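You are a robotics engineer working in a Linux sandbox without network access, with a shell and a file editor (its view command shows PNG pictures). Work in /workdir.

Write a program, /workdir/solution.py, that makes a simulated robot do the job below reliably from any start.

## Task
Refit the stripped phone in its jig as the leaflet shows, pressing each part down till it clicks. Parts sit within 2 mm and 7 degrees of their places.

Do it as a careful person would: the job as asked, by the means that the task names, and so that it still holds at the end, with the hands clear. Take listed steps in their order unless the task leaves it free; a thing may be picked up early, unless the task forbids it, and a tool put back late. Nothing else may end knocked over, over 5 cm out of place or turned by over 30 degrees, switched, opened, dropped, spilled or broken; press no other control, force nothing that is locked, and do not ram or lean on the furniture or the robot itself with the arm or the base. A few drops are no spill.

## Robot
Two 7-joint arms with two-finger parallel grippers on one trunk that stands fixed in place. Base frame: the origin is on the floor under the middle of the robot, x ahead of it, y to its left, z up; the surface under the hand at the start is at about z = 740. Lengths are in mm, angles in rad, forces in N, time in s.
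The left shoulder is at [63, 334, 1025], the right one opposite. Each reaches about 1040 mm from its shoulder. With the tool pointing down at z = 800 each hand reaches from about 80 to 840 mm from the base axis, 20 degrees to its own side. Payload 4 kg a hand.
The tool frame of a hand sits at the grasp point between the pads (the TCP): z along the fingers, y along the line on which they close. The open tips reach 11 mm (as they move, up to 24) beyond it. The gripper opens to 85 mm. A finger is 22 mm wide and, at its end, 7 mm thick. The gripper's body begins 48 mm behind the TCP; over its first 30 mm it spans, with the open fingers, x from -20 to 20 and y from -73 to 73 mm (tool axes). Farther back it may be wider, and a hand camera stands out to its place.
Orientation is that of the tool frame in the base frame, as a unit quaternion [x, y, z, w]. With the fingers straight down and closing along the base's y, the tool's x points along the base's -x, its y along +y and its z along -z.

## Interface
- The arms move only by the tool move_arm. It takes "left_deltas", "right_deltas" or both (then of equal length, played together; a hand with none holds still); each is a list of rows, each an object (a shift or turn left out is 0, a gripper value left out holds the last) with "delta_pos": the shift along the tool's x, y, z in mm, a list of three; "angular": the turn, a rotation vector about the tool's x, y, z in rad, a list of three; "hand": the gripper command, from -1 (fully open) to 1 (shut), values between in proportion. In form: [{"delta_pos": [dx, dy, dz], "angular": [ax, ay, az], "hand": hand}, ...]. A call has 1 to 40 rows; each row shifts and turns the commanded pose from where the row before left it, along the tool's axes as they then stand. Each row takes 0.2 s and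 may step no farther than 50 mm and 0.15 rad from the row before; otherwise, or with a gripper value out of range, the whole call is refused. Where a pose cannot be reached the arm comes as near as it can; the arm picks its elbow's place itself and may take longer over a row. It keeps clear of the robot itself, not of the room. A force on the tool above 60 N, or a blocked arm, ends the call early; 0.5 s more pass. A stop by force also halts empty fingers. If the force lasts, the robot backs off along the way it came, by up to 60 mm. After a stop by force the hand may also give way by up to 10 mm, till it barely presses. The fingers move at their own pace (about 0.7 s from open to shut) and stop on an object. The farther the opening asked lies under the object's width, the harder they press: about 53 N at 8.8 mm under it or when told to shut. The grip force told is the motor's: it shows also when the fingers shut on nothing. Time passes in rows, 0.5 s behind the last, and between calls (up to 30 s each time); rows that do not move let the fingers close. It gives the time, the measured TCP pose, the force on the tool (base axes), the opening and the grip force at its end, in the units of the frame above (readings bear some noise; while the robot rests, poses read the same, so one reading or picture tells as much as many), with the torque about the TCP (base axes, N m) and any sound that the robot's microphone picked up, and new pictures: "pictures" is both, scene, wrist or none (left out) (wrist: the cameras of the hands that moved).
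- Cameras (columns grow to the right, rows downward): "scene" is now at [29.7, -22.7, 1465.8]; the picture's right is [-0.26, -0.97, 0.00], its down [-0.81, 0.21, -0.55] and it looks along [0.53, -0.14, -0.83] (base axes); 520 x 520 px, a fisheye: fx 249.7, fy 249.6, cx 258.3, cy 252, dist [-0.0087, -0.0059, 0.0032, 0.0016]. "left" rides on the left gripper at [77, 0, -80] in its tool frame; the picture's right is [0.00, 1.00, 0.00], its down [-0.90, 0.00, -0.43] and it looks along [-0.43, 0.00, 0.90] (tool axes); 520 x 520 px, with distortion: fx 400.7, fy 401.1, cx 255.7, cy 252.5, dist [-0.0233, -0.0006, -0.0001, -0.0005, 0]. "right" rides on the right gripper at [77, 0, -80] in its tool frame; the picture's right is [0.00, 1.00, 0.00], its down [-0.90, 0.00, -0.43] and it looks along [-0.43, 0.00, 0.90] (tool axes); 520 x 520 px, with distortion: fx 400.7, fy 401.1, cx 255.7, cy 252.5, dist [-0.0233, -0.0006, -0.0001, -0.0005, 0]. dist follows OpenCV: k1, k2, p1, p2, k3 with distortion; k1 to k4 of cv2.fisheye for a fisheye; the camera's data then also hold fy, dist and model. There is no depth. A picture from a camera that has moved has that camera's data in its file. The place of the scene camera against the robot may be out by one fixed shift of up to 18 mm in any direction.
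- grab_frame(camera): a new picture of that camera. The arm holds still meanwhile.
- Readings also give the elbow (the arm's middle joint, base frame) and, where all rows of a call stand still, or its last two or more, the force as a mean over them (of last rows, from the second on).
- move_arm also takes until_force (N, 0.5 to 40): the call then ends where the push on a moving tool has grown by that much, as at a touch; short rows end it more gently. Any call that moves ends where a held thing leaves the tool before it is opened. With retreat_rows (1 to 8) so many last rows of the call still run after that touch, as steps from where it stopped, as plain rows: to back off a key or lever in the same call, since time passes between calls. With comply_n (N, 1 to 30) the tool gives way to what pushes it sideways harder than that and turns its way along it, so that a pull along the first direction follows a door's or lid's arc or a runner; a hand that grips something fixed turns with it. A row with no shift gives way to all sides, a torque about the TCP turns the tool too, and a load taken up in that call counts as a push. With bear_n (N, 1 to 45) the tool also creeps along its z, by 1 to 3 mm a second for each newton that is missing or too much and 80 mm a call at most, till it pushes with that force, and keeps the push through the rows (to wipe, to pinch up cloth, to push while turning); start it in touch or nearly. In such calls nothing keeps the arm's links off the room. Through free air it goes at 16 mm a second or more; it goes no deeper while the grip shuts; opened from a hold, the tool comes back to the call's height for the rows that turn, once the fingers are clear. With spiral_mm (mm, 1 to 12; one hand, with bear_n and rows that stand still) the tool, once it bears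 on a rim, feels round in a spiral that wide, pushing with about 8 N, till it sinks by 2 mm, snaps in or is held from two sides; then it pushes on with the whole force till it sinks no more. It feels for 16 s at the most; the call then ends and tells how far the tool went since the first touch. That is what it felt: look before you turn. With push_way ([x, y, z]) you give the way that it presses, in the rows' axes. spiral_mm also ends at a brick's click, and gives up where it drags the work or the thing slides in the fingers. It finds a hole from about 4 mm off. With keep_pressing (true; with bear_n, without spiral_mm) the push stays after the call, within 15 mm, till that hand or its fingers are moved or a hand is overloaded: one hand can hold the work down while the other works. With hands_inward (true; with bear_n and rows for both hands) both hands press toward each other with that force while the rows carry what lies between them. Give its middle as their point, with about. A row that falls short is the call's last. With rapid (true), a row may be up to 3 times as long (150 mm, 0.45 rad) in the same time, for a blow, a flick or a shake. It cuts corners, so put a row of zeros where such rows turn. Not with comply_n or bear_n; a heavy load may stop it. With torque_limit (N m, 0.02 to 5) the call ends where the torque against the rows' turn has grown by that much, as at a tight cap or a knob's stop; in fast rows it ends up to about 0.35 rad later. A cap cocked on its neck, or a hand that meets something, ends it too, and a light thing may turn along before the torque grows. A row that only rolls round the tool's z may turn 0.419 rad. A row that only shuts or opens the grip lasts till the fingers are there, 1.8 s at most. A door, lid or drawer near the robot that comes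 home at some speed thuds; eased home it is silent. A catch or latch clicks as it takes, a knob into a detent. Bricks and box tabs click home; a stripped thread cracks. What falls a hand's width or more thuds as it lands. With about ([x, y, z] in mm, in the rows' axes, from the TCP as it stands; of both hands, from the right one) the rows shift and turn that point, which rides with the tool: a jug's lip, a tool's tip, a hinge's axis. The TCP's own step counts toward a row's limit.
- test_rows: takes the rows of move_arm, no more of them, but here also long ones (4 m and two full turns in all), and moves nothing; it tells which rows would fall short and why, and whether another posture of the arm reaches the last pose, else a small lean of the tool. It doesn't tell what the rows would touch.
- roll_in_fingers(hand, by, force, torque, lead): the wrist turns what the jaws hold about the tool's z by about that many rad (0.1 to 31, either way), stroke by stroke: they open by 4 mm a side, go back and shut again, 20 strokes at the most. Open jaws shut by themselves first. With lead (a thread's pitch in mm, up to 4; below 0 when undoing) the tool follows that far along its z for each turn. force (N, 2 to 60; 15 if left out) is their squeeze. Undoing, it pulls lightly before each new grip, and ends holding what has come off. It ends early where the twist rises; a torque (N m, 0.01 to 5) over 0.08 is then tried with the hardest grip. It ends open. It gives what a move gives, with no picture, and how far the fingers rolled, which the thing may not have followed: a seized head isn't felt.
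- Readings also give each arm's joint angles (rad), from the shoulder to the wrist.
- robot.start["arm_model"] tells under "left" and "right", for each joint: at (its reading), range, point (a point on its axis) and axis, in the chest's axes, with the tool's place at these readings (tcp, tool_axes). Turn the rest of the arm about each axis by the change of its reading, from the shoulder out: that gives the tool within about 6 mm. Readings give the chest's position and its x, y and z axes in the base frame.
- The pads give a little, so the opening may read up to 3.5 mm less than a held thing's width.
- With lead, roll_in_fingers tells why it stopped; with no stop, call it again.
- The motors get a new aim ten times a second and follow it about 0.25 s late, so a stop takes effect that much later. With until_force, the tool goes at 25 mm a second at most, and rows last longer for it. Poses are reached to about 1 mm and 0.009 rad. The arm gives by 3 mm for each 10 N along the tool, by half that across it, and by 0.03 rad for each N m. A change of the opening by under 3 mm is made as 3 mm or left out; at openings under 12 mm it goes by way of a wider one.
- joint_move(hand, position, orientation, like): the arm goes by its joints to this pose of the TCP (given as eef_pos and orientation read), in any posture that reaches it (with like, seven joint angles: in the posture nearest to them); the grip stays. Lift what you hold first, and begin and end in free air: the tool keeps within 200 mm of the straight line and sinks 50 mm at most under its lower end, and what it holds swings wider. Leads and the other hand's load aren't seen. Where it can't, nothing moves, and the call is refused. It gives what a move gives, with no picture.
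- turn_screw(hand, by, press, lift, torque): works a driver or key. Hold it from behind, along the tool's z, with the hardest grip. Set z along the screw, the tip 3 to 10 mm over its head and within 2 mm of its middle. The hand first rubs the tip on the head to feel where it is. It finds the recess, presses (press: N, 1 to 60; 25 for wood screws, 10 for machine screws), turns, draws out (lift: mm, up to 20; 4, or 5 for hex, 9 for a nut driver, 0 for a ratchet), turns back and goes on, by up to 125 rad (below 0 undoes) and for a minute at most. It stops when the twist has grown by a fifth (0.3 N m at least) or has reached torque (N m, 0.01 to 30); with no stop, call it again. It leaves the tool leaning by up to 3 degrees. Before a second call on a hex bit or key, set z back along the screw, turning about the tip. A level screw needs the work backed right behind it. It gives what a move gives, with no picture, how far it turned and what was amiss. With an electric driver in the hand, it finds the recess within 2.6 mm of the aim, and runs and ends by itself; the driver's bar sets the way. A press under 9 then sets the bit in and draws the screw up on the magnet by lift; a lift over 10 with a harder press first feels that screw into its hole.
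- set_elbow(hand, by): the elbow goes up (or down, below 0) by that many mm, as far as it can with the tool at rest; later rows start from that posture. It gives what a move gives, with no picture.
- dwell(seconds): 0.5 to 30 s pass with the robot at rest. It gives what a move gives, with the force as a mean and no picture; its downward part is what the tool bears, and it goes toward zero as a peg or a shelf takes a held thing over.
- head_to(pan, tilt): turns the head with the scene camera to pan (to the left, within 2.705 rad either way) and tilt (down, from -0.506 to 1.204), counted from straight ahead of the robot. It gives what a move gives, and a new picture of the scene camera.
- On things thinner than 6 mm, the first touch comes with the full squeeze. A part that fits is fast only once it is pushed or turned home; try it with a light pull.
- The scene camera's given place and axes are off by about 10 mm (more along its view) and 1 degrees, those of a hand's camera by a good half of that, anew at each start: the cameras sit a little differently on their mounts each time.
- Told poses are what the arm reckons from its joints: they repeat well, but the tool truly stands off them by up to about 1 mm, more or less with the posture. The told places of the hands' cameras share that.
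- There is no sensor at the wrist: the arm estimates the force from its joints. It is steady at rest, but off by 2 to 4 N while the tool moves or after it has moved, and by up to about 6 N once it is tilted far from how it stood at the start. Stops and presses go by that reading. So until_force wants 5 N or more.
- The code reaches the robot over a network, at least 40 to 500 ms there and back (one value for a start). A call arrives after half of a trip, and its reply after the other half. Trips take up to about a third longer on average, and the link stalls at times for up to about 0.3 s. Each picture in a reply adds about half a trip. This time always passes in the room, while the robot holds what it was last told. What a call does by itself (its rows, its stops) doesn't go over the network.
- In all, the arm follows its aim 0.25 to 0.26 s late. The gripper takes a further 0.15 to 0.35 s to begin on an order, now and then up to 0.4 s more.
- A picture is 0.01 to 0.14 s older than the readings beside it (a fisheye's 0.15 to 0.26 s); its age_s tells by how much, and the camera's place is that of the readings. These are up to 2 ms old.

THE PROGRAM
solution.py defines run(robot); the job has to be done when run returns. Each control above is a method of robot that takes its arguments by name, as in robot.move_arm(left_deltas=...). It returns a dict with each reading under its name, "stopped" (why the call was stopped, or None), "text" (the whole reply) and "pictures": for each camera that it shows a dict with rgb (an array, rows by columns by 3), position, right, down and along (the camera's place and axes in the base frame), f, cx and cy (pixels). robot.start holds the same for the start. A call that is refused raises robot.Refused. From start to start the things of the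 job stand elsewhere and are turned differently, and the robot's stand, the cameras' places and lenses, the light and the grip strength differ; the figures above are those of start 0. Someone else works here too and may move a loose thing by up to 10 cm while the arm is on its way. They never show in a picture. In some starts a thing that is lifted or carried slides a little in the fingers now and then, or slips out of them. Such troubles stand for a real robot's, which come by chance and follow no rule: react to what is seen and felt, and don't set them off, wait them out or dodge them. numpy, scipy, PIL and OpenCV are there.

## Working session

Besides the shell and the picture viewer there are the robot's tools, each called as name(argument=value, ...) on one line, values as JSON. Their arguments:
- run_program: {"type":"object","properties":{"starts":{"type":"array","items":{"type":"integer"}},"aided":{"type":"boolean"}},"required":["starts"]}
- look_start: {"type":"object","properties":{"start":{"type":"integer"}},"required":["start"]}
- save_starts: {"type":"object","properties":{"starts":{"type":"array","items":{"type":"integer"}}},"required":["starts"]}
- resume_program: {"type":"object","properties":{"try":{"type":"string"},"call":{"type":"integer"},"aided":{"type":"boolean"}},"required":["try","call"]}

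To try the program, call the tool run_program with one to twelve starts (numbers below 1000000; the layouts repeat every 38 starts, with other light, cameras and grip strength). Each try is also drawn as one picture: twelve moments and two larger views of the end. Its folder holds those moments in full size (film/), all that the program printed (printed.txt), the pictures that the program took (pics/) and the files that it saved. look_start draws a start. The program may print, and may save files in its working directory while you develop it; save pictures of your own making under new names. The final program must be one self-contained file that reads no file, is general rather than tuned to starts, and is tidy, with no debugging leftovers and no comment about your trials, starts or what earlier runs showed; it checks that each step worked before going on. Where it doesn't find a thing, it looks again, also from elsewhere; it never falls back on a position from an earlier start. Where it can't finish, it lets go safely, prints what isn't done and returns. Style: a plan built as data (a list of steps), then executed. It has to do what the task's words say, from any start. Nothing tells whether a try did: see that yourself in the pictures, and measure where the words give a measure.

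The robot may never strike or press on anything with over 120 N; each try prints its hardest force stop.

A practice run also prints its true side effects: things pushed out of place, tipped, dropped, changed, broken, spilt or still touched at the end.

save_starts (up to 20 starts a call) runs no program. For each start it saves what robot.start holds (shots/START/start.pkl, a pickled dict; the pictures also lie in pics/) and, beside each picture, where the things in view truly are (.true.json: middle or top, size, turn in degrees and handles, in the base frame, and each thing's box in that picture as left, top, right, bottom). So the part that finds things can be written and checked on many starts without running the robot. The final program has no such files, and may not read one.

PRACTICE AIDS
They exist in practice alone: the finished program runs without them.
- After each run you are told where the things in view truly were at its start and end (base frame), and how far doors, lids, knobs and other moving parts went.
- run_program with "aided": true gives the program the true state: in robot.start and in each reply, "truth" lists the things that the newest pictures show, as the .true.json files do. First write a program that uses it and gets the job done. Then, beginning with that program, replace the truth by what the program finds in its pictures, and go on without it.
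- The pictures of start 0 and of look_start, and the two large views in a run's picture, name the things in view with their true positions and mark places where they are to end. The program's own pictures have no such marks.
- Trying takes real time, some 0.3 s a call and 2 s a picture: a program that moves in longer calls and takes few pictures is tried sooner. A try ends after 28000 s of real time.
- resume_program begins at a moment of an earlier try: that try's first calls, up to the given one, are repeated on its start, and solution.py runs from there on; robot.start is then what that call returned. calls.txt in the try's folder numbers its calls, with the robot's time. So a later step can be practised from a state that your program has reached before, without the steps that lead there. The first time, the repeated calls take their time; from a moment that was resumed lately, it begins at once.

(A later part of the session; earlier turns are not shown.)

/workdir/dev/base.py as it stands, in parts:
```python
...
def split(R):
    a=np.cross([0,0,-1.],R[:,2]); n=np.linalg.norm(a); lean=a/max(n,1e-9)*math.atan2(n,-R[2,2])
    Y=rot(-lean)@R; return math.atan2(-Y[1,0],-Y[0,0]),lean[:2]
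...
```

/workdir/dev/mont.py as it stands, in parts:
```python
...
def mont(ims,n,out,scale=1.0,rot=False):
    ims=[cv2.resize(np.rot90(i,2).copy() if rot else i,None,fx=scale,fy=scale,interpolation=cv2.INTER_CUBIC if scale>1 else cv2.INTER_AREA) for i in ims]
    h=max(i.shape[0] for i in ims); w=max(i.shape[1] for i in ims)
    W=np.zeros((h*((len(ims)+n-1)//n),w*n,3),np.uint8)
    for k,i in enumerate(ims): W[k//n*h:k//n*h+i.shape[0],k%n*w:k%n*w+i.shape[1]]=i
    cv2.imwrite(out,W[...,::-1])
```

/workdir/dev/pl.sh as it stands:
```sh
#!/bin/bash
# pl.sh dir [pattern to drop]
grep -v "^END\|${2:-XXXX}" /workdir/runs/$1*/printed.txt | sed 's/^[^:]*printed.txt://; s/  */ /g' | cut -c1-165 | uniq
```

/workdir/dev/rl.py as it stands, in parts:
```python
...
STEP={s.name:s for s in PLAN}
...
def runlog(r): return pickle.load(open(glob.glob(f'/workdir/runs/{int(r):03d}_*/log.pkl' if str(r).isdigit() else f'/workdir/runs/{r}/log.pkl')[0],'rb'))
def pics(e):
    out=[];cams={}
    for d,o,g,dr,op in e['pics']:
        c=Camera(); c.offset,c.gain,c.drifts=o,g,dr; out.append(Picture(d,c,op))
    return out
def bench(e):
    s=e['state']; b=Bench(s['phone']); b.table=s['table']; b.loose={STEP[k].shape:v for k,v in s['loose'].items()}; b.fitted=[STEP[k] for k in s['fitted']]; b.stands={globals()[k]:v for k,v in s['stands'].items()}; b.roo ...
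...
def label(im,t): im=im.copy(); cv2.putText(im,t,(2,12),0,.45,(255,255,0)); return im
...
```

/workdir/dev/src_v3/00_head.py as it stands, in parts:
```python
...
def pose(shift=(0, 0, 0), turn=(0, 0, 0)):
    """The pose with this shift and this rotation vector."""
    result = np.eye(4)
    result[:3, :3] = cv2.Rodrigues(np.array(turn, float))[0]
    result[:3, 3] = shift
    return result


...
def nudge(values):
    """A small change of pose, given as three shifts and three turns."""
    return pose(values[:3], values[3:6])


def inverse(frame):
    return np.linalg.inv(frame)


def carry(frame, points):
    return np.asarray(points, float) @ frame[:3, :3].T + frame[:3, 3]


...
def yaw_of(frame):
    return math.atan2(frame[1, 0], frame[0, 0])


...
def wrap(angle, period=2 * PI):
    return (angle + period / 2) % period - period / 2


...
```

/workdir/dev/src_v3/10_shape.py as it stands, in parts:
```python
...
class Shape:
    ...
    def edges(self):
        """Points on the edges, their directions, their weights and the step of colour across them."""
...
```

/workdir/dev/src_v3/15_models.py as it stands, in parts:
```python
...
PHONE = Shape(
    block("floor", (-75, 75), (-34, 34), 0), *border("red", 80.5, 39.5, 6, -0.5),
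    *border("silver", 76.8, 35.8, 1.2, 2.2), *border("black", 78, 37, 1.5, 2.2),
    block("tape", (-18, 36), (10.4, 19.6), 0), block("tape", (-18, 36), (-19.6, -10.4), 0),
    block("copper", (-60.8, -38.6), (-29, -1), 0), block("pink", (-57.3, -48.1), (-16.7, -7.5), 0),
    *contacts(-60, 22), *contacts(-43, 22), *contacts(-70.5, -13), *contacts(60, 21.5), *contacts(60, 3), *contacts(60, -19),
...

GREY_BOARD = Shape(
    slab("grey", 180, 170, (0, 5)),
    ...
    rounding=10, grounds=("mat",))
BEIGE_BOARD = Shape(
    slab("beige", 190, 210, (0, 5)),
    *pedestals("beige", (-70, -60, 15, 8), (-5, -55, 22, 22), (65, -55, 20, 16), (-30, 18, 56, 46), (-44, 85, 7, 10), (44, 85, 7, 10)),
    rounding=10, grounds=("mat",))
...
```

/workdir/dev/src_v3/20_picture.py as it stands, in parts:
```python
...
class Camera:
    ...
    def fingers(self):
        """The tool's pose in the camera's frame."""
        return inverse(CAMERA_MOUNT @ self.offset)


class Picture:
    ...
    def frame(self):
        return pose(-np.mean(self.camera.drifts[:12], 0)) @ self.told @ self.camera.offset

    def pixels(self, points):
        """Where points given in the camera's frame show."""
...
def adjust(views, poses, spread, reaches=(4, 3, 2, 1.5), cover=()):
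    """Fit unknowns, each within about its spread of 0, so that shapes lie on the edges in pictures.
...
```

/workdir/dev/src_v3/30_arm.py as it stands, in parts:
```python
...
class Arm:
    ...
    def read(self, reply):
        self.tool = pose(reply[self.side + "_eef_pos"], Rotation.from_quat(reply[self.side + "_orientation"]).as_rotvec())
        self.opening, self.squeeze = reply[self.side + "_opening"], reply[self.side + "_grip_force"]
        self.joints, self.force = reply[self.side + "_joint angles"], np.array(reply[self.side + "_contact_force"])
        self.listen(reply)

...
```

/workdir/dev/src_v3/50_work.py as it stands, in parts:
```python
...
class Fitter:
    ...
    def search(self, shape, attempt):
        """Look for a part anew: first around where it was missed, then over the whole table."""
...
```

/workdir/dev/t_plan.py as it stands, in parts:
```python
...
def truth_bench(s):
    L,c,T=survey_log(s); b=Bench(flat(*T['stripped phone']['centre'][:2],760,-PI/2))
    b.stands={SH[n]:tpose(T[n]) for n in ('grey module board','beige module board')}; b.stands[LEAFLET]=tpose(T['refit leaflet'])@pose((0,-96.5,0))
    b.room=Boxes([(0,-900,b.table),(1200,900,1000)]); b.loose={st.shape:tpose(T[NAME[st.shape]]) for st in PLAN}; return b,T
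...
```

```bash
cd /workdir; dev/pl.sh 034_start178 "bear F" | awk '/earpiece: clicked/{p=1} p' | grep -v "MAKE" | head -78 | cut -c1-140
```

```text
earpiece: clicked home
[212] choose main board seat left cost 1.56 open 44 w 34.5 put 0 lean 0.00 at [502.6 312.7 769.2] yaw 2.67
[218] measure main board 0.56 (493.8,315.1,741.8 y154.7 t8) true(494,315,740 y154 t10) 
[218] choose main board drag left cost 3.73 open 35 by [-26. 15.] lean 0.00 at [501.6 310.7 773.2] yaw 2.62
[224] feel F6 True miss [-0.05 0.15 6.44] z 771.6
[225] feel F25 False miss [-0.17 -0.05 -0.4 ] z 768.2
[226] after true(493,316,740 y152 t9) (467.8,330.0,742.2 y154.7 t8)
[226] choose main board drag left cost 3.54 open 35 by [-4. 14.] lean 0.00 at [475.4 325.7 773.2] yaw 2.62
[232] measure main board 0.59 (493.0,315.8,742.1 y152.1 t9) true(493,316,740 y152 t9) 
[232] choose main board drag left cost 4.08 open 35 by [-26. 15.] lean 0.00 at [500.4 311.1 773.5] yaw 1.05
[236] measure main board 0.57 (492.8,316.5,740.9 y152.9 t10) true(493,316,740 y152 t9) 
[236] choose main board drag left cost 4.04 open 35 by [-26. 15.] lean 0.00 at [500.4 311.7 772.3] yaw 1.05
[243] feel F6 True miss [0.7 0.15 7.86] z 772.2
[244] feel F25 False miss [-0.12 0.25 -0.2 ] z 769.0
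[245] after true(492,316,740 y152 t9) (466.7,331.7,740.9 y152.9 t10)
[245] choose main board drag left cost 3.85 open 35 by [-14. 4.] lean 0.00 at [474.3 327. 772.3] yaw 1.05
[251] measure main board 0.62 (492.5,315.8,741.8 y151.7 t9) true(492,316,740 y152 t9) 
[251] choose main board drag left cost 4.44 open 35 by [-26. 15.] lean 0.00 at [499.7 310.8 773.7] yaw 1.57
[255] measure main board 0.56 (492.4,315.5,742.3 y151.5 t9) true(492,316,740 y152 t9) 
[255] choose main board drag left cost 4.05 open 35 by [-26. 15.] lean 0.00 at [499.7 310.5 774.2] yaw 1.57
[260] feel F6 True miss [0.66 0.25 5.11] z 771.3
[261] feel F25 False miss [-1.36 -0.15 -0.1 ] z 768.2
[262] after true(491,316,740 y152 t9) (465.1,330.1,742.8 y151.5 t9)
[262] choose main board drag left cost 3.86 open 35 by [-4. 14.] lean 0.00 at [472.4 325.4 774.2] yaw 1.57
[268] measure main board 0.59 (491.7,316.1,741.3 y152.4 t10) true(491,316,740 y152 t9) 
[268] choose main board drag left cost 4.44 open 35 by [-26. 15.] lean 0.00 at [499. 310.8 774.3] yaw 2.09
[272] measure main board 0.57 (491.9,315.5,742.2 y151.9 t8) true(491,316,740 y152 t9) 
[272] choose main board drag left cost 4.05 open 35 by [-26. 15.] lean 0.00 at [499.3 310.8 773.4] yaw 2.09
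[277] feel F6 True miss [0.3 0.03 5.76] z 771.2
[278] feel F25 False miss [-0.62 0.53 -0.6 ] z 767.6
[279] after true(491,316,740 y150 t9) (465.3,330.9,742.4 y151.9 t8)
[279] choose main board drag left cost 3.86 open 35 by [-4. 14.] lean 0.00 at [472.7 326.3 773.4] yaw 2.09
[285] measure main board 0.59 (491.2,316.0,742.5 y150.3 t9) true(491,316,740 y150 t9) 
[285] choose main board drag left cost 4.45 open 35 by [-26. 15.] lean 0.00 at [498.4 311.1 774.1] yaw -3.14
[289] measure main board 0.55 (491.2,316.2,742.0 y150.6 t7) true(491,316,740 y150 t9) 
[289] choose main board drag left cost 4.05 open 35 by [-26. 15.] lean 0.00 at [498.6 311.5 773. ] yaw -3.14
[294] feel F6 True miss [ 1.23 -0.09 7.02] z 772.0
[295] feel F25 False miss [-1.09 0.21 -0.6 ] z 768.4
[296] after true(490,317,740 y150 t8) (464.2,331.4,742.2 y150.6 t7)
[296] choose main board drag left cost 3.86 open 35 by [-4. 14.] lean 0.00 at [471.5 326.7 773. ] yaw -3.14
[302] measure main board 0.59 (490.2,316.7,741.3 y150.0 t7) true(490,317,740 y150 t8) 
[302] choose main board drag left cost 4.27 open 35 by [-14. -4.] lean 0.00 at [497.6 311.9 772.6] yaw -2.62
[306] measure main board 0.53 (490.2,316.7,741.3 y149.8 t7) true(490,317,740 y150 t8) 
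[306] choose main board drag left cost 4.06 open 35 by [-26. 15.] lean 0.00 at [497.7 312. 772.4] yaw -2.62
[311] feel F6 True miss [ 0.05 -0.1 7.35] z 771.8
[312] feel F25 False miss [ 0.13 0.8 -0.2 ] z 768.6
[313] after true(489,317,740 y149 t8) (464.5,332.6,741.9 y149.8 t7)
[313] choose main board drag left cost 3.87 open 35 by [-4. 14.] lean 0.00 at [471.8 327.8 772.4] yaw -2.62
[319] measure main board 0.64 (489.2,317.0,740.9 y148.4 t7) true(489,317,740 y149 t8) 
[319] choose main board drag left cost 4.27 open 35 by [-14. -4.] lean 0.00 at [496.6 312.2 772.6] yaw -2.09
[323] measure main board 0.53 (489.1,317.0,740.3 y148.3 t6) true(489,317,740 y149 t8) 
[323] choose main board drag left cost 3.88 open 35 by [-14. -4.] lean 0.00 at [496.5 312.4 771.8] yaw -2.09
[328] feel F6 True miss [0.6 0.15 7.89] z 771.7
[329] feel F25 False miss [ 0.79 -0.57 1.6 ] z 770.3
[330] after true(489,317,740 y148 t8) (475.6,312.9,741.4 y148.3 t6)
[330] choose main board drag left cost 4.28 open 35 by [-7. 13.] lean 0.00 at [482.8 307.9 771.8] yaw -1.57
[336] measure main board 0.54 (489.3,316.7,740.5 y147.7 t6) true(489,317,740 y148 t8) 
[336] choose main board drag left cost 3.88 open 35 by [-14. -4.] lean 0.00 at [496.3 312. 772.1] yaw -1.57
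[341] feel F6 True miss [0.07 0.29 7.26] z 771.4
[342] feel F25 False miss [ 0.26 -0.33 0.2 ] z 768.6
[343] after true(489,317,740 y149 t0) (475.0,312.8,741.6 y147.7 t6)
[343] choose main board drag left cost 4.28 open 35 by [-7. 13.] lean 0.00 at [482.1 307.8 772.1] yaw -1.05
[349] measure main board 0.56 (488.7,316.4,738.8 y148.3 t0) true(489,317,740 y149 t0) 
[349] choose main board drag left cost 3.88 open 35 by [-15. 0.] lean 0.00 at [496. 312.1 768.1] yaw -1.05
[354] feel F6 True miss [ 0.34 -0.37 8.06] z 768.2
[355] feel F25 False miss [ 1.54 -0.17 2.7 ] z 767.9
[356] after true(474,317,740 y149 t0) (475.1,316.5,739.6 y148.3 t0)
[356] choose main board seat left cost 1.43 open 44 w 34.5 put 0 lean 0.00 at [479.9 313.5 764. ] yaw 2.59
[362] measure main board 0.62 (474.0,316.8,739.4 y148.7 t0) true(474,317,740 y149 t0) 
[362] choose main board seat left cost 1.04 open 44 w 34.5 put 0 lean 0.00 at [479. 313.8 764.1] yaw 2.60
[365] feel F6 True miss [0.25 0. 7.5 ] z 761.6
[369] grip 30.5 -> 34.6 18.0N z 764.2
[372] held 0.49 shift [-0.12 -0.07 -0. ] turn [-0.2 -0.3 -0.1] phone (625.9,95.2,759.8 y-89.9 t0) true(611,140,775 y-90 t0)
[376] feel F8 True miss [ 0.27 -0.78 10.09] z 785.6
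[379] after true(611,141,761 y-91 t0) (611.0,139.9,761.0 y-90.3 t0)
[379] choose main board press left cost 0.01 open 44 lean 0.00 at [610.8 144.2 789.5] yaw -1.57
[385] measure main board 0.49 (610.7,140.4,761.2 y-90.8 t0) true(611,141,761 y-91 t0) rel(-0.02,-0.07,1.24 y-0.9 t0.0)
[385] choose main board press left cost 0.00 open 44 lean 0.00 at [610.8 143.9 789.6] yaw -1.57
```

```bash
cd /workdir; dev/pl.sh 034_start178 "bear F" | awk '/main board: clicked/{p=1} p' | grep -v "MAKE" | head -5 | cut -c1-140; grep "lead camera clamp" runs/034_start178/printed.txt;  dev/pl.sh 034_start169 "bear F" | awk '/large camera: clicked/{p=1} p' | grep -v "MAKE" | head -42 | cut -c1-140; cat > /tmp/v.py <<'E'
exec(open('/workdir/dev/rl.py').read())
ims=[]
for run,ns in (('034_start158',(277,288)),('034_start178',(218,400)),('034_start169',(130,)),('034_start153',(244,))):
    L=runlog(run)
    for n in ns:
        e=min([e for e in L if e['kind']!='survey'],key=lambda e:abs(e['n']-n)); b=bench(e); sh=STEP[e['name']].shape
        p=pics(e)[-1]
        c=b.loose[sh][:3,3] if e['kind']=='observe' else (p.frame@p.camera.fingers@e['held'])[:3,3]
        u,v=p.pixels(carry(inverse(p.frame),c)); H=110
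        im=cv2.getRectSubPix(p.data['rgb'],(2*H,2*H),(float(u),float(v))); im=cv2.resize(im,(400,400),interpolation=cv2.INTER_CUBIC)
        ims.append(label(im,f"{run} {e['n']} {e['kind']} {e['name']}"))
mont(ims,3,'/tmp/a.png')
E
python3 /tmp/v.py
```

```text
main board: clicked home
[397] choose camera clamp seat left cost 0.91 open 26 w 17.4 put 0 lean 0.00 at [563.2 414.8 777. ] yaw -1.19
[403] measure camera clamp 0.55 (561.6,413.8,748.0 y111.5 t25) true(560,414,745 y-68 t25) 
[403] choose camera clamp look left cost 0.47 open 45 lean 0.00 at [561.5 414. 800.4] yaw -1.05
camera clamp: there is no way to take it
[58]   lead camera clamp (563.2,414.8,751.8 y111.6 t0) true(562,415,752 y-68 t0) 0.91
large camera: clicked home
[138] choose buzzer aside right cost 11.37 open 18 w 8.8 put 0.8 lean 0.65 at [ 660.9 -315.8 783.7] yaw 1.66
[146] measure buzzer 0.38 (661.7,-310.3,752.4 y101.1 t90) true(773,-326,740 y5 t29) 
[146] choose buzzer aside right cost 8.17 open 18 w 8.8 put 0.8 lean 0.65 at [ 662.9 -323.7 777.5] yaw 1.66
[151] feel F6 True miss [ 0.62 -1.23 5.26] z 772.8
[158] grip 4.8 -> 3.9 0.0N z 776.4
buzzer: the part is not in the fingers
[159] after true(773,-326,740 y5 t29) (661.8,-312.1,753.6 y101.1 t90)
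[159] choose buzzer aside right cost 8.89 open 18 w 8.8 put -0.65 lean 0.80 at [ 663.2 -327.1 775.5] yaw -1.48
[167] measure buzzer 0.25 (663.6,-299.8,762.5 y98.4 t180) true(773,-326,740 y5 t28) 
[167] lead buzzer None true(773,-326,740 y5 t28)
[180] survey 4 pictures
[180] lead buzzer (748.0,-339.8,755.7 y-57.6 t90) true(773,-326,740 y5 t28) 0.36 0.35
[180] choose buzzer aside right cost 11.31 open 18 w 8.8 put 0.8 lean 0.65 at [ 747.1 -348.5 783.2] yaw 1.68
[186] measure buzzer 0.33 (751.4,-350.9,754.0 y-121.8 t90) true(773,-326,740 y5 t28) 
[186] lead buzzer (770.1,-326.6,745.1 y5.8 t26) true(773,-326,740 y5 t28) 0.35
[186] choose buzzer drag right cost 5.51 open 35 by [15. 26.] lean 0.35 at [ 774. -327.6 780. ] yaw 2.62
[194] measure buzzer 0.68 (771.0,-327.7,743.6 y5.2 t30) true(773,-326,740 y5 t28) 
[194] choose buzzer drag right cost 4.93 open 35 by [14. 4.] lean 0.35 at [ 775.2 -328.7 779.6] yaw 2.62
[199] feel F6 False miss [ 0.97 -0.37 2.96] z 774.6
buzzer: the fingers do not touch down where they should
[202] after true(773,-326,740 y0 t25) (771.0,-327.7,744.4 y5.2 t30)
[202] choose buzzer drag right cost 5.32 open 35 by [14. 4.] lean 0.35 at [ 775.5 -327.7 779.6] yaw -3.14
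[208] measure buzzer 0.68 (771.8,-326.6,744.2 y0.5 t28) true(773,-326,740 y0 t25) 
[208] choose buzzer drag right cost 6.23 open 35 by [13. 48.] lean 0.35 at [ 776.1 -326.8 779.4] yaw -3.14
[215] feel F6 False miss [ 0.5 -0.53 2.11] z 773.5
buzzer: the fingers do not touch down where they should
[217] grip 8.0 -> 9.0 3.5N z 772.6
[218] after true(774,-325,769 y1 t24) (771.8,-326.6,744.3 y0.5 t28)
[218] choose buzzer aside right cost 6.35 open 18 w 8.8 put 0.5 lean 0.00 at [ 772.9 -326.7 770.1] yaw 3.13
[224] measure buzzer 0.63 (774.6,-336.2,743.5 y171.6 t180) true(775,-334,740 y-10 t158) 
[224] choose ribbon aside right cost 11.19 open 21 w 11.8 put 0 lean 0.00 at [ 742.5 -257.9 777.1] yaw -1.47
[230] measure ribbon 0.71 (746.8,-302.2,750.8 y95.8 t0) true(747,-300,752 y-84 t0) 
[230] choose ribbon aside right cost 9.66 open 21 w 11.8 put 0 lean 0.00 at [ 742.3 -257.7 777.1] yaw -1.47
[237] grip 7.8 -> 12.1 22.8N z 777.0
[241] feel F6 True miss [0.4 0.01 4.16] z 764.4
[244] after true(510,-19,740 y-90 t0) (510.2,-20.0,739.2 y-90.2 t0)
[244] choose buzzer look right cost 1.34 open 45 lean 0.20 at [ 771.2 -338.3 796. ] yaw -2.62
[250] measure buzzer 0.57 (775.6,-335.7,748.3 y172.8 t180) true(775,-334,740 y-10 t158) 
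[250] choose buzzer aside right cost 12.39 open 27 w 17.8 put 0.8 lean 0.35 at [ 775.6 -337.4 772.3] yaw 1.45
[257] measure buzzer 0.32 (775.3,-335.4,746.5 y160.9 t180) true(775,-334,740 y-10 t158) 
[257] lead buzzer None true(775,-334,740 y-10 t158)
```

View /tmp/a.png

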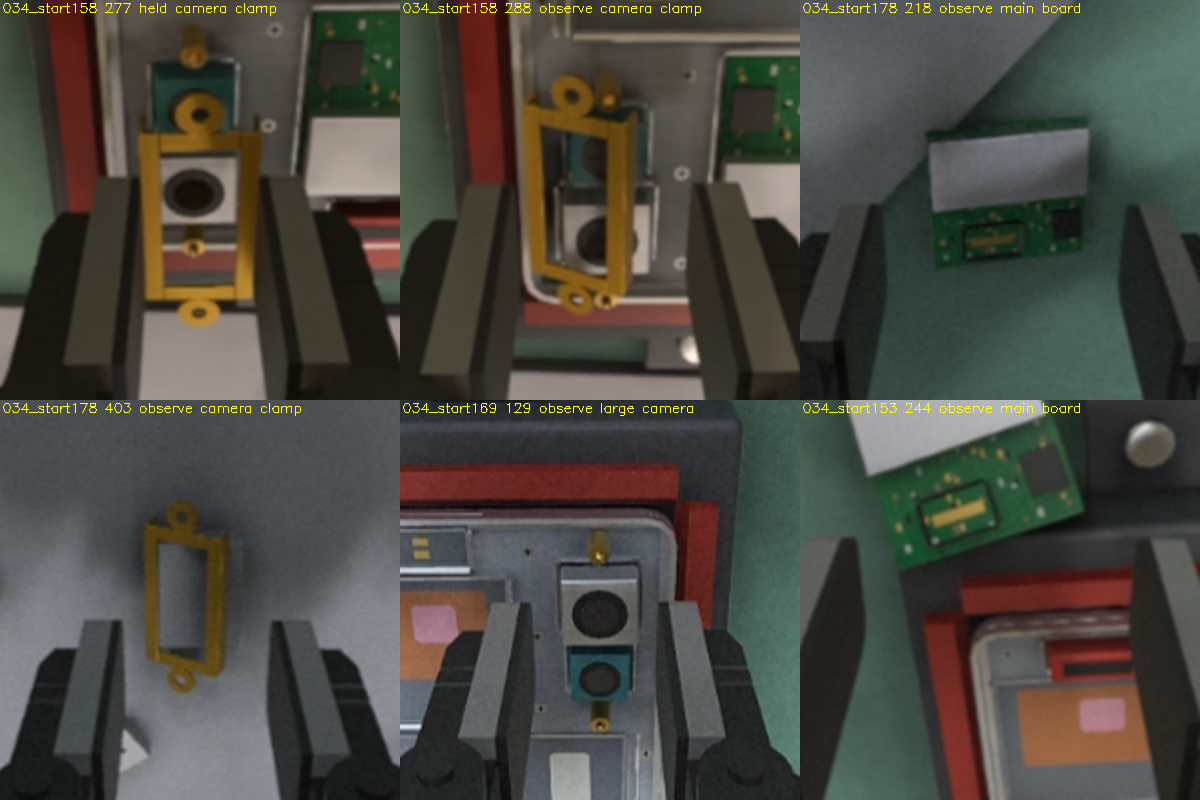

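```bash
cd /workdir; cat > dev/s_set.py <<'E'
import re,glob,sys,collections
rows=collections.defaultdict(list)
for f in sorted(sum([glob.glob(f'/workdir/runs/{r}_start*/printed.txt') for r in sys.argv[1:]],[])):
    L=open(f).read().split('\n'); name=None
    for i,l in enumerate(L):
        m=re.search(r'MAKE (.*) seat',l)
        if m: name=m.group(1)
        if ' held ' in l and 'shift' in l:
            fe=[]; rel=''
            for k in L[i+1:i+14]:
                m=re.search(r'feel F8 \w+ miss \[(.*)\]',k)
                if m and not rel: fe.append([float(x) for x in m.group(1).split()])
                m=re.search(r'rel\((\S+),(\S+),(\S+) y(\S+) t(\S+)\)',k)
                if m: rel=[float(x) for x in m.groups()]; break
                if 'MAKE' in k: break
            if fe: rows[name].append((f.split('start')[1].split('/')[0],fe,rel))
for n,r in rows.items():
    print(n,'|',' '.join(f"{fe[-1][2]-10:.1f}"+('' if len(fe)==1 else f'x{len(fe)}')+('' if rel and abs(complex(*rel[:2]))<1 and abs(rel[3])<2.5 and rel[4]<4 else f"[{s}:{rel and ','.join(str(round(x,1)) for x in rel)}]") for s,fe,rel in r))
E
python3 dev/s_set.py 029 034; cat > /tmp/v.py <<'E'
exec(open('/workdir/dev/rl.py').read())
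for d in sorted(glob.glob('/workdir/runs/034_start*')):
    L=runlog(d.split('/')[-1]); out={}
    for e in L:
        if e['kind']=='held':
            b=bench(e); p=pics(e)[0]; b.phone[2,3]=760
            things=[(PHONE,np.eye(4))]+[(s.shape,pose(s.seat)) for s in b.fitted]
            frame=inverse(p.frame)@b.phone; sh=STEP[e['name']].shape
            v,sh_=adjust([(p,s) for s,_ in things],lambda v:[frame@nudge(v)@seat for _,seat in things],[2,2,3,1e-6,1e-6,.015],(8,6,4,3,2,1.5),b.cover+[(sh,p.frame@p.camera.fingers@e['held'])])
            out.setdefault(tuple(np.round(p.camera.offset[:3,3],1)),[]).append(round(v[2],1))
    print(d[-3:],'table %.1f'%L[0]['state']['table'],*[f"{np.array(k)} {' '.join(map(str,v[:8]))} |" for k,v in out.items()])
E
python3 /tmp/v.py
```

```text
small camera | -0.3 -0.7 0.2 0.1 0.5 0.6 -0.2 -0.0 0.2 2.1 0.0[178:1.0,0.6,2.4,2.0,0.0] 0.0
large camera | 0.2 0.2 0.6 1.2x2 0.7 0.2 0.3 0.8 0.2 1.3 0.0 0.7
buzzer | 0.1 -0.0 0.2 -0.0 -0.4 -0.3 -0.2 -0.7 0.1 0.1 0.3x3
earpiece | 0.2 -0.8 -0.4 0.9 0.1 0.6x3[165:-0.9,0.5,0.6,1.4,0.0] -0.2 0.5x2 0.2 0.2 -2.2[186:0.4,1.0,0.3,-0.0,0.0]
main board | 0.0 -0.2 0.4 0.7 0.4 0.0 0.0[168:1.2,-0.6,2.8,0.3,0.0] -0.0x2 -0.1 0.6 0.1 -0.9x2
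camera clamp | -0.2 -0.2 -0.0 0.6 2.6[158:1.3,3.3,1.1,0.2,24.1] 0.1 3.4 0.1 -0.8 -0.5
speaker | -0.4 -0.4x2 0.3 -0.5 -1.4 0.3x2 0.1 0.4 1.9
charging board | 3.0x3 2.2x2[153:-1.0,0.3,1.4,-1.1,0.0] 2.7x2 2.4x2[157:-0.6,0.5,1.1,-3.3,0.0] 2.1x2 2.5 2.9 2.4 4.8x3[186:1.2,1.6,2.8,-1.5,0.0]
battery | 0.7 0.7x2 0.1 -0.5 0.4x2 0.4 1.1 0.4 0.8 -0.5
ribbon | -0.1x2 0.6 0.9 -0.2 0.3 -0.3 1.2 2.8[186:0.4,1.1,4.0,-0.6,0.0]
plug guard | 0.2 -1.1 -0.2 0.7 -0.5 1.9x3 0.9 -0.2x2 0.4 0.3 0.6 0.3 -3.5[186:2.5,0.3,1.9,-0.0,0.0]
152 table 740.2 [0.  4.  1.4] 0.2 0.2 0.2 0.3 0.5 -0.3 0.2 | [ 3.1  0.5 -8.1] -0.3 -0.0 |
153 table 741.1 [ 2.5 -1.3  8.6] 1.1 0.9 1.0 0.9 1.0 0.9 0.8 | [-4.2 -0.2 -3.8] 1.1 0.2 0.3 0.3 |
155 table 740.3 [6.2 2.5 0.4] -0.1 0.1 0.1 -0.0 0.4 0.1 -0.2 | [-5.  -0.3  2.8] 0.5 0.5 0.7 1.5 |
157 table 740.0 [-1.   5.2 -7.8] -1.0 -0.8 -0.5 -0.4 -1.0 -0.7 -0.1 | [-4.8 -4.8  7.8] 0.9 0.1 0.4 0.4 |
158 table 740.3 [-2.2 -2.6 12.6] 0.1 0.1 0.4 0.3 | [-1.7 -0.1  3.5] 0.2 -0.2 |
165 table 740.5 [-1.  -1.6 -9.4] 0.3 0.4 0.4 0.7 0.5 0.5 | [ -0.5  -1.  -13.6] 0.5 1.2 0.6 0.6 1.0 |
168 table 740.7 [ 5.8 -0.6  1.3] 0.7 0.7 0.5 0.5 0.9 0.7 0.9 1.1 | [-4.9 -4.4  5.9] 0.3 0.0 0.0 |
169 table 740.0 [ -0.1  -0.8 -13.5] -0.9 | [ 2.   0.7 -9.3] 0.4 |
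173 table 740.3 [ 0.6 -0.8  0.7] 0.1 0.2 -0.1 -0.0 -0.1 -0.5 -0.0 | [ 4.9  2.4 -5. ] 0.1 0.1 -0.1 -0.7 |
175 table 740.3 [-3.9 -0.6 -9.8] -0.4 -0.0 0.4 -0.1 -0.1 -0.2 | [-4.8  0.1 -1.7] -0.2 0.1 -0.1 0.1 0.0 |
178 table 739.8 [-2.9  1.7 -9.3] -0.0 -0.0 -0.2 -0.2 -0.2 |
186 table 739.2 [ 1.1  1.3 -4.6] -1.6 -1.2 -2.4 -2.3 -1.9 -1.9 -2.1 -2.1 | [  2.7 -11.1  -4.6] 1.1 1.0 0.4 0.1 1.0 0.8 0.4 |
```

```bash
cd /workdir; nproc; free -m | head -2; cat > /tmp/v.py <<'E'
exec(open('/workdir/dev/rl.py').read())
for d in sorted(glob.glob('/workdir/runs/034_start*')):
    L=runlog(d.split('/')[-1]); e=L[1]; s=''
    for k,n in (('GREY_BOARD','grey module board'),('BEIGE_BOARD','beige module board')):
        p=e['state']['stands'].get(k); t=e['truth'].get(n); t2=L[-1]['truth'].get(n)
        s+=f" {k[:4]} {np.round(p[:2,3]-t['centre'][:2],1)} y{wrap(math.degrees(yaw_of(p))-t['yaw'],90):.1f} moved {np.subtract(t2['centre'][:2],t['centre'][:2])} {t2['yaw']-t['yaw']:.0f}"
    print(d[-3:],s)
def draw(p,things):
    im=cv2.resize(p.data['rgb'],None,fx=2,fy=2,interpolation=cv2.INTER_CUBIC)
    for sh,pl in things:
        for u,v in p.pixels(carry(inverse(p.frame)@pl,sh.edges[0])): cv2.circle(im,(int(2*u+.5),int(2*v+.5)),1,(255,0,255),-1)
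    return im
L=runlog('034_start152'); ims=[]
for n in (377,):
    e=min(L,key=lambda e:abs(e['n']-n)); b=bench(e)
    for p in pics(e): ims.append(cv2.resize(draw(p,[(BEIGE_BOARD,b.stands[BEIGE_BOARD])]),(640,640),interpolation=cv2.INTER_AREA))
mont(ims,2,'/tmp/a.png')
E
python3 /tmp/v.py
```

```text
2
               total        used        free      shared  buff/cache   available
Mem:            3984         339        2826          13        1056        3644
152  GREY [ 1.3 -0.1] y-0.5 moved [0. 0.] 0 BEIG [0.1 0.9] y-0.1 moved [-1. -4.] -3
153  GREY [0.5 0.4] y-0.4 moved [0. 0.] 0 BEIG [-0.3 -0.3] y0.2 moved [0. 0.] 0
155  GREY [1.2 0.1] y-0.3 moved [0. 0.] 0 BEIG [0.  0.2] y-0.0 moved [0. 0.] 0
157  GREY [-0.9 -0.2] y0.2 moved [0. 0.] 0 BEIG [-0.6  0. ] y-0.2 moved [0. 0.] 0
158  GREY [-0.4  0.3] y0.3 moved [0. 0.] 0 BEIG [-0.6  1. ] y0.1 moved [0. 0.] 0
165  GREY [0.5 0.1] y0.2 moved [0. 0.] 0 BEIG [-0.6  0.5] y-0.4 moved [0. 0.] 0
168  GREY [0.9 1. ] y0.3 moved [0. 0.] 0 BEIG [-0.2  0.2] y0.0 moved [0. 0.] 0
169  GREY [ 0.5 -0.5] y0.0 moved [0. 0.] 0 BEIG [-0.  -1.5] y-0.4 moved [0. 0.] 0
173  GREY [-0.7  0.2] y-0.1 moved [0. 0.] 0 BEIG [ 0.3 -0.1] y-0.2 moved [0. 0.] 0
175  GREY [0.5 0.6] y-0.1 moved [0. 0.] 0 BEIG [0.1 0.2] y0.3 moved [0. 0.] 0
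178  GREY [ 0.6 -0.6] y-0.5 moved [0. 0.] 0 BEIG [-0.2  1.7] y0.2 moved [0. 0.] 0
186  GREY [ 0.2 -0.4] y0.0 moved [-3. -1.] 0 BEIG [0.7 1.6] y0.1 moved [0. 0.] 0
```

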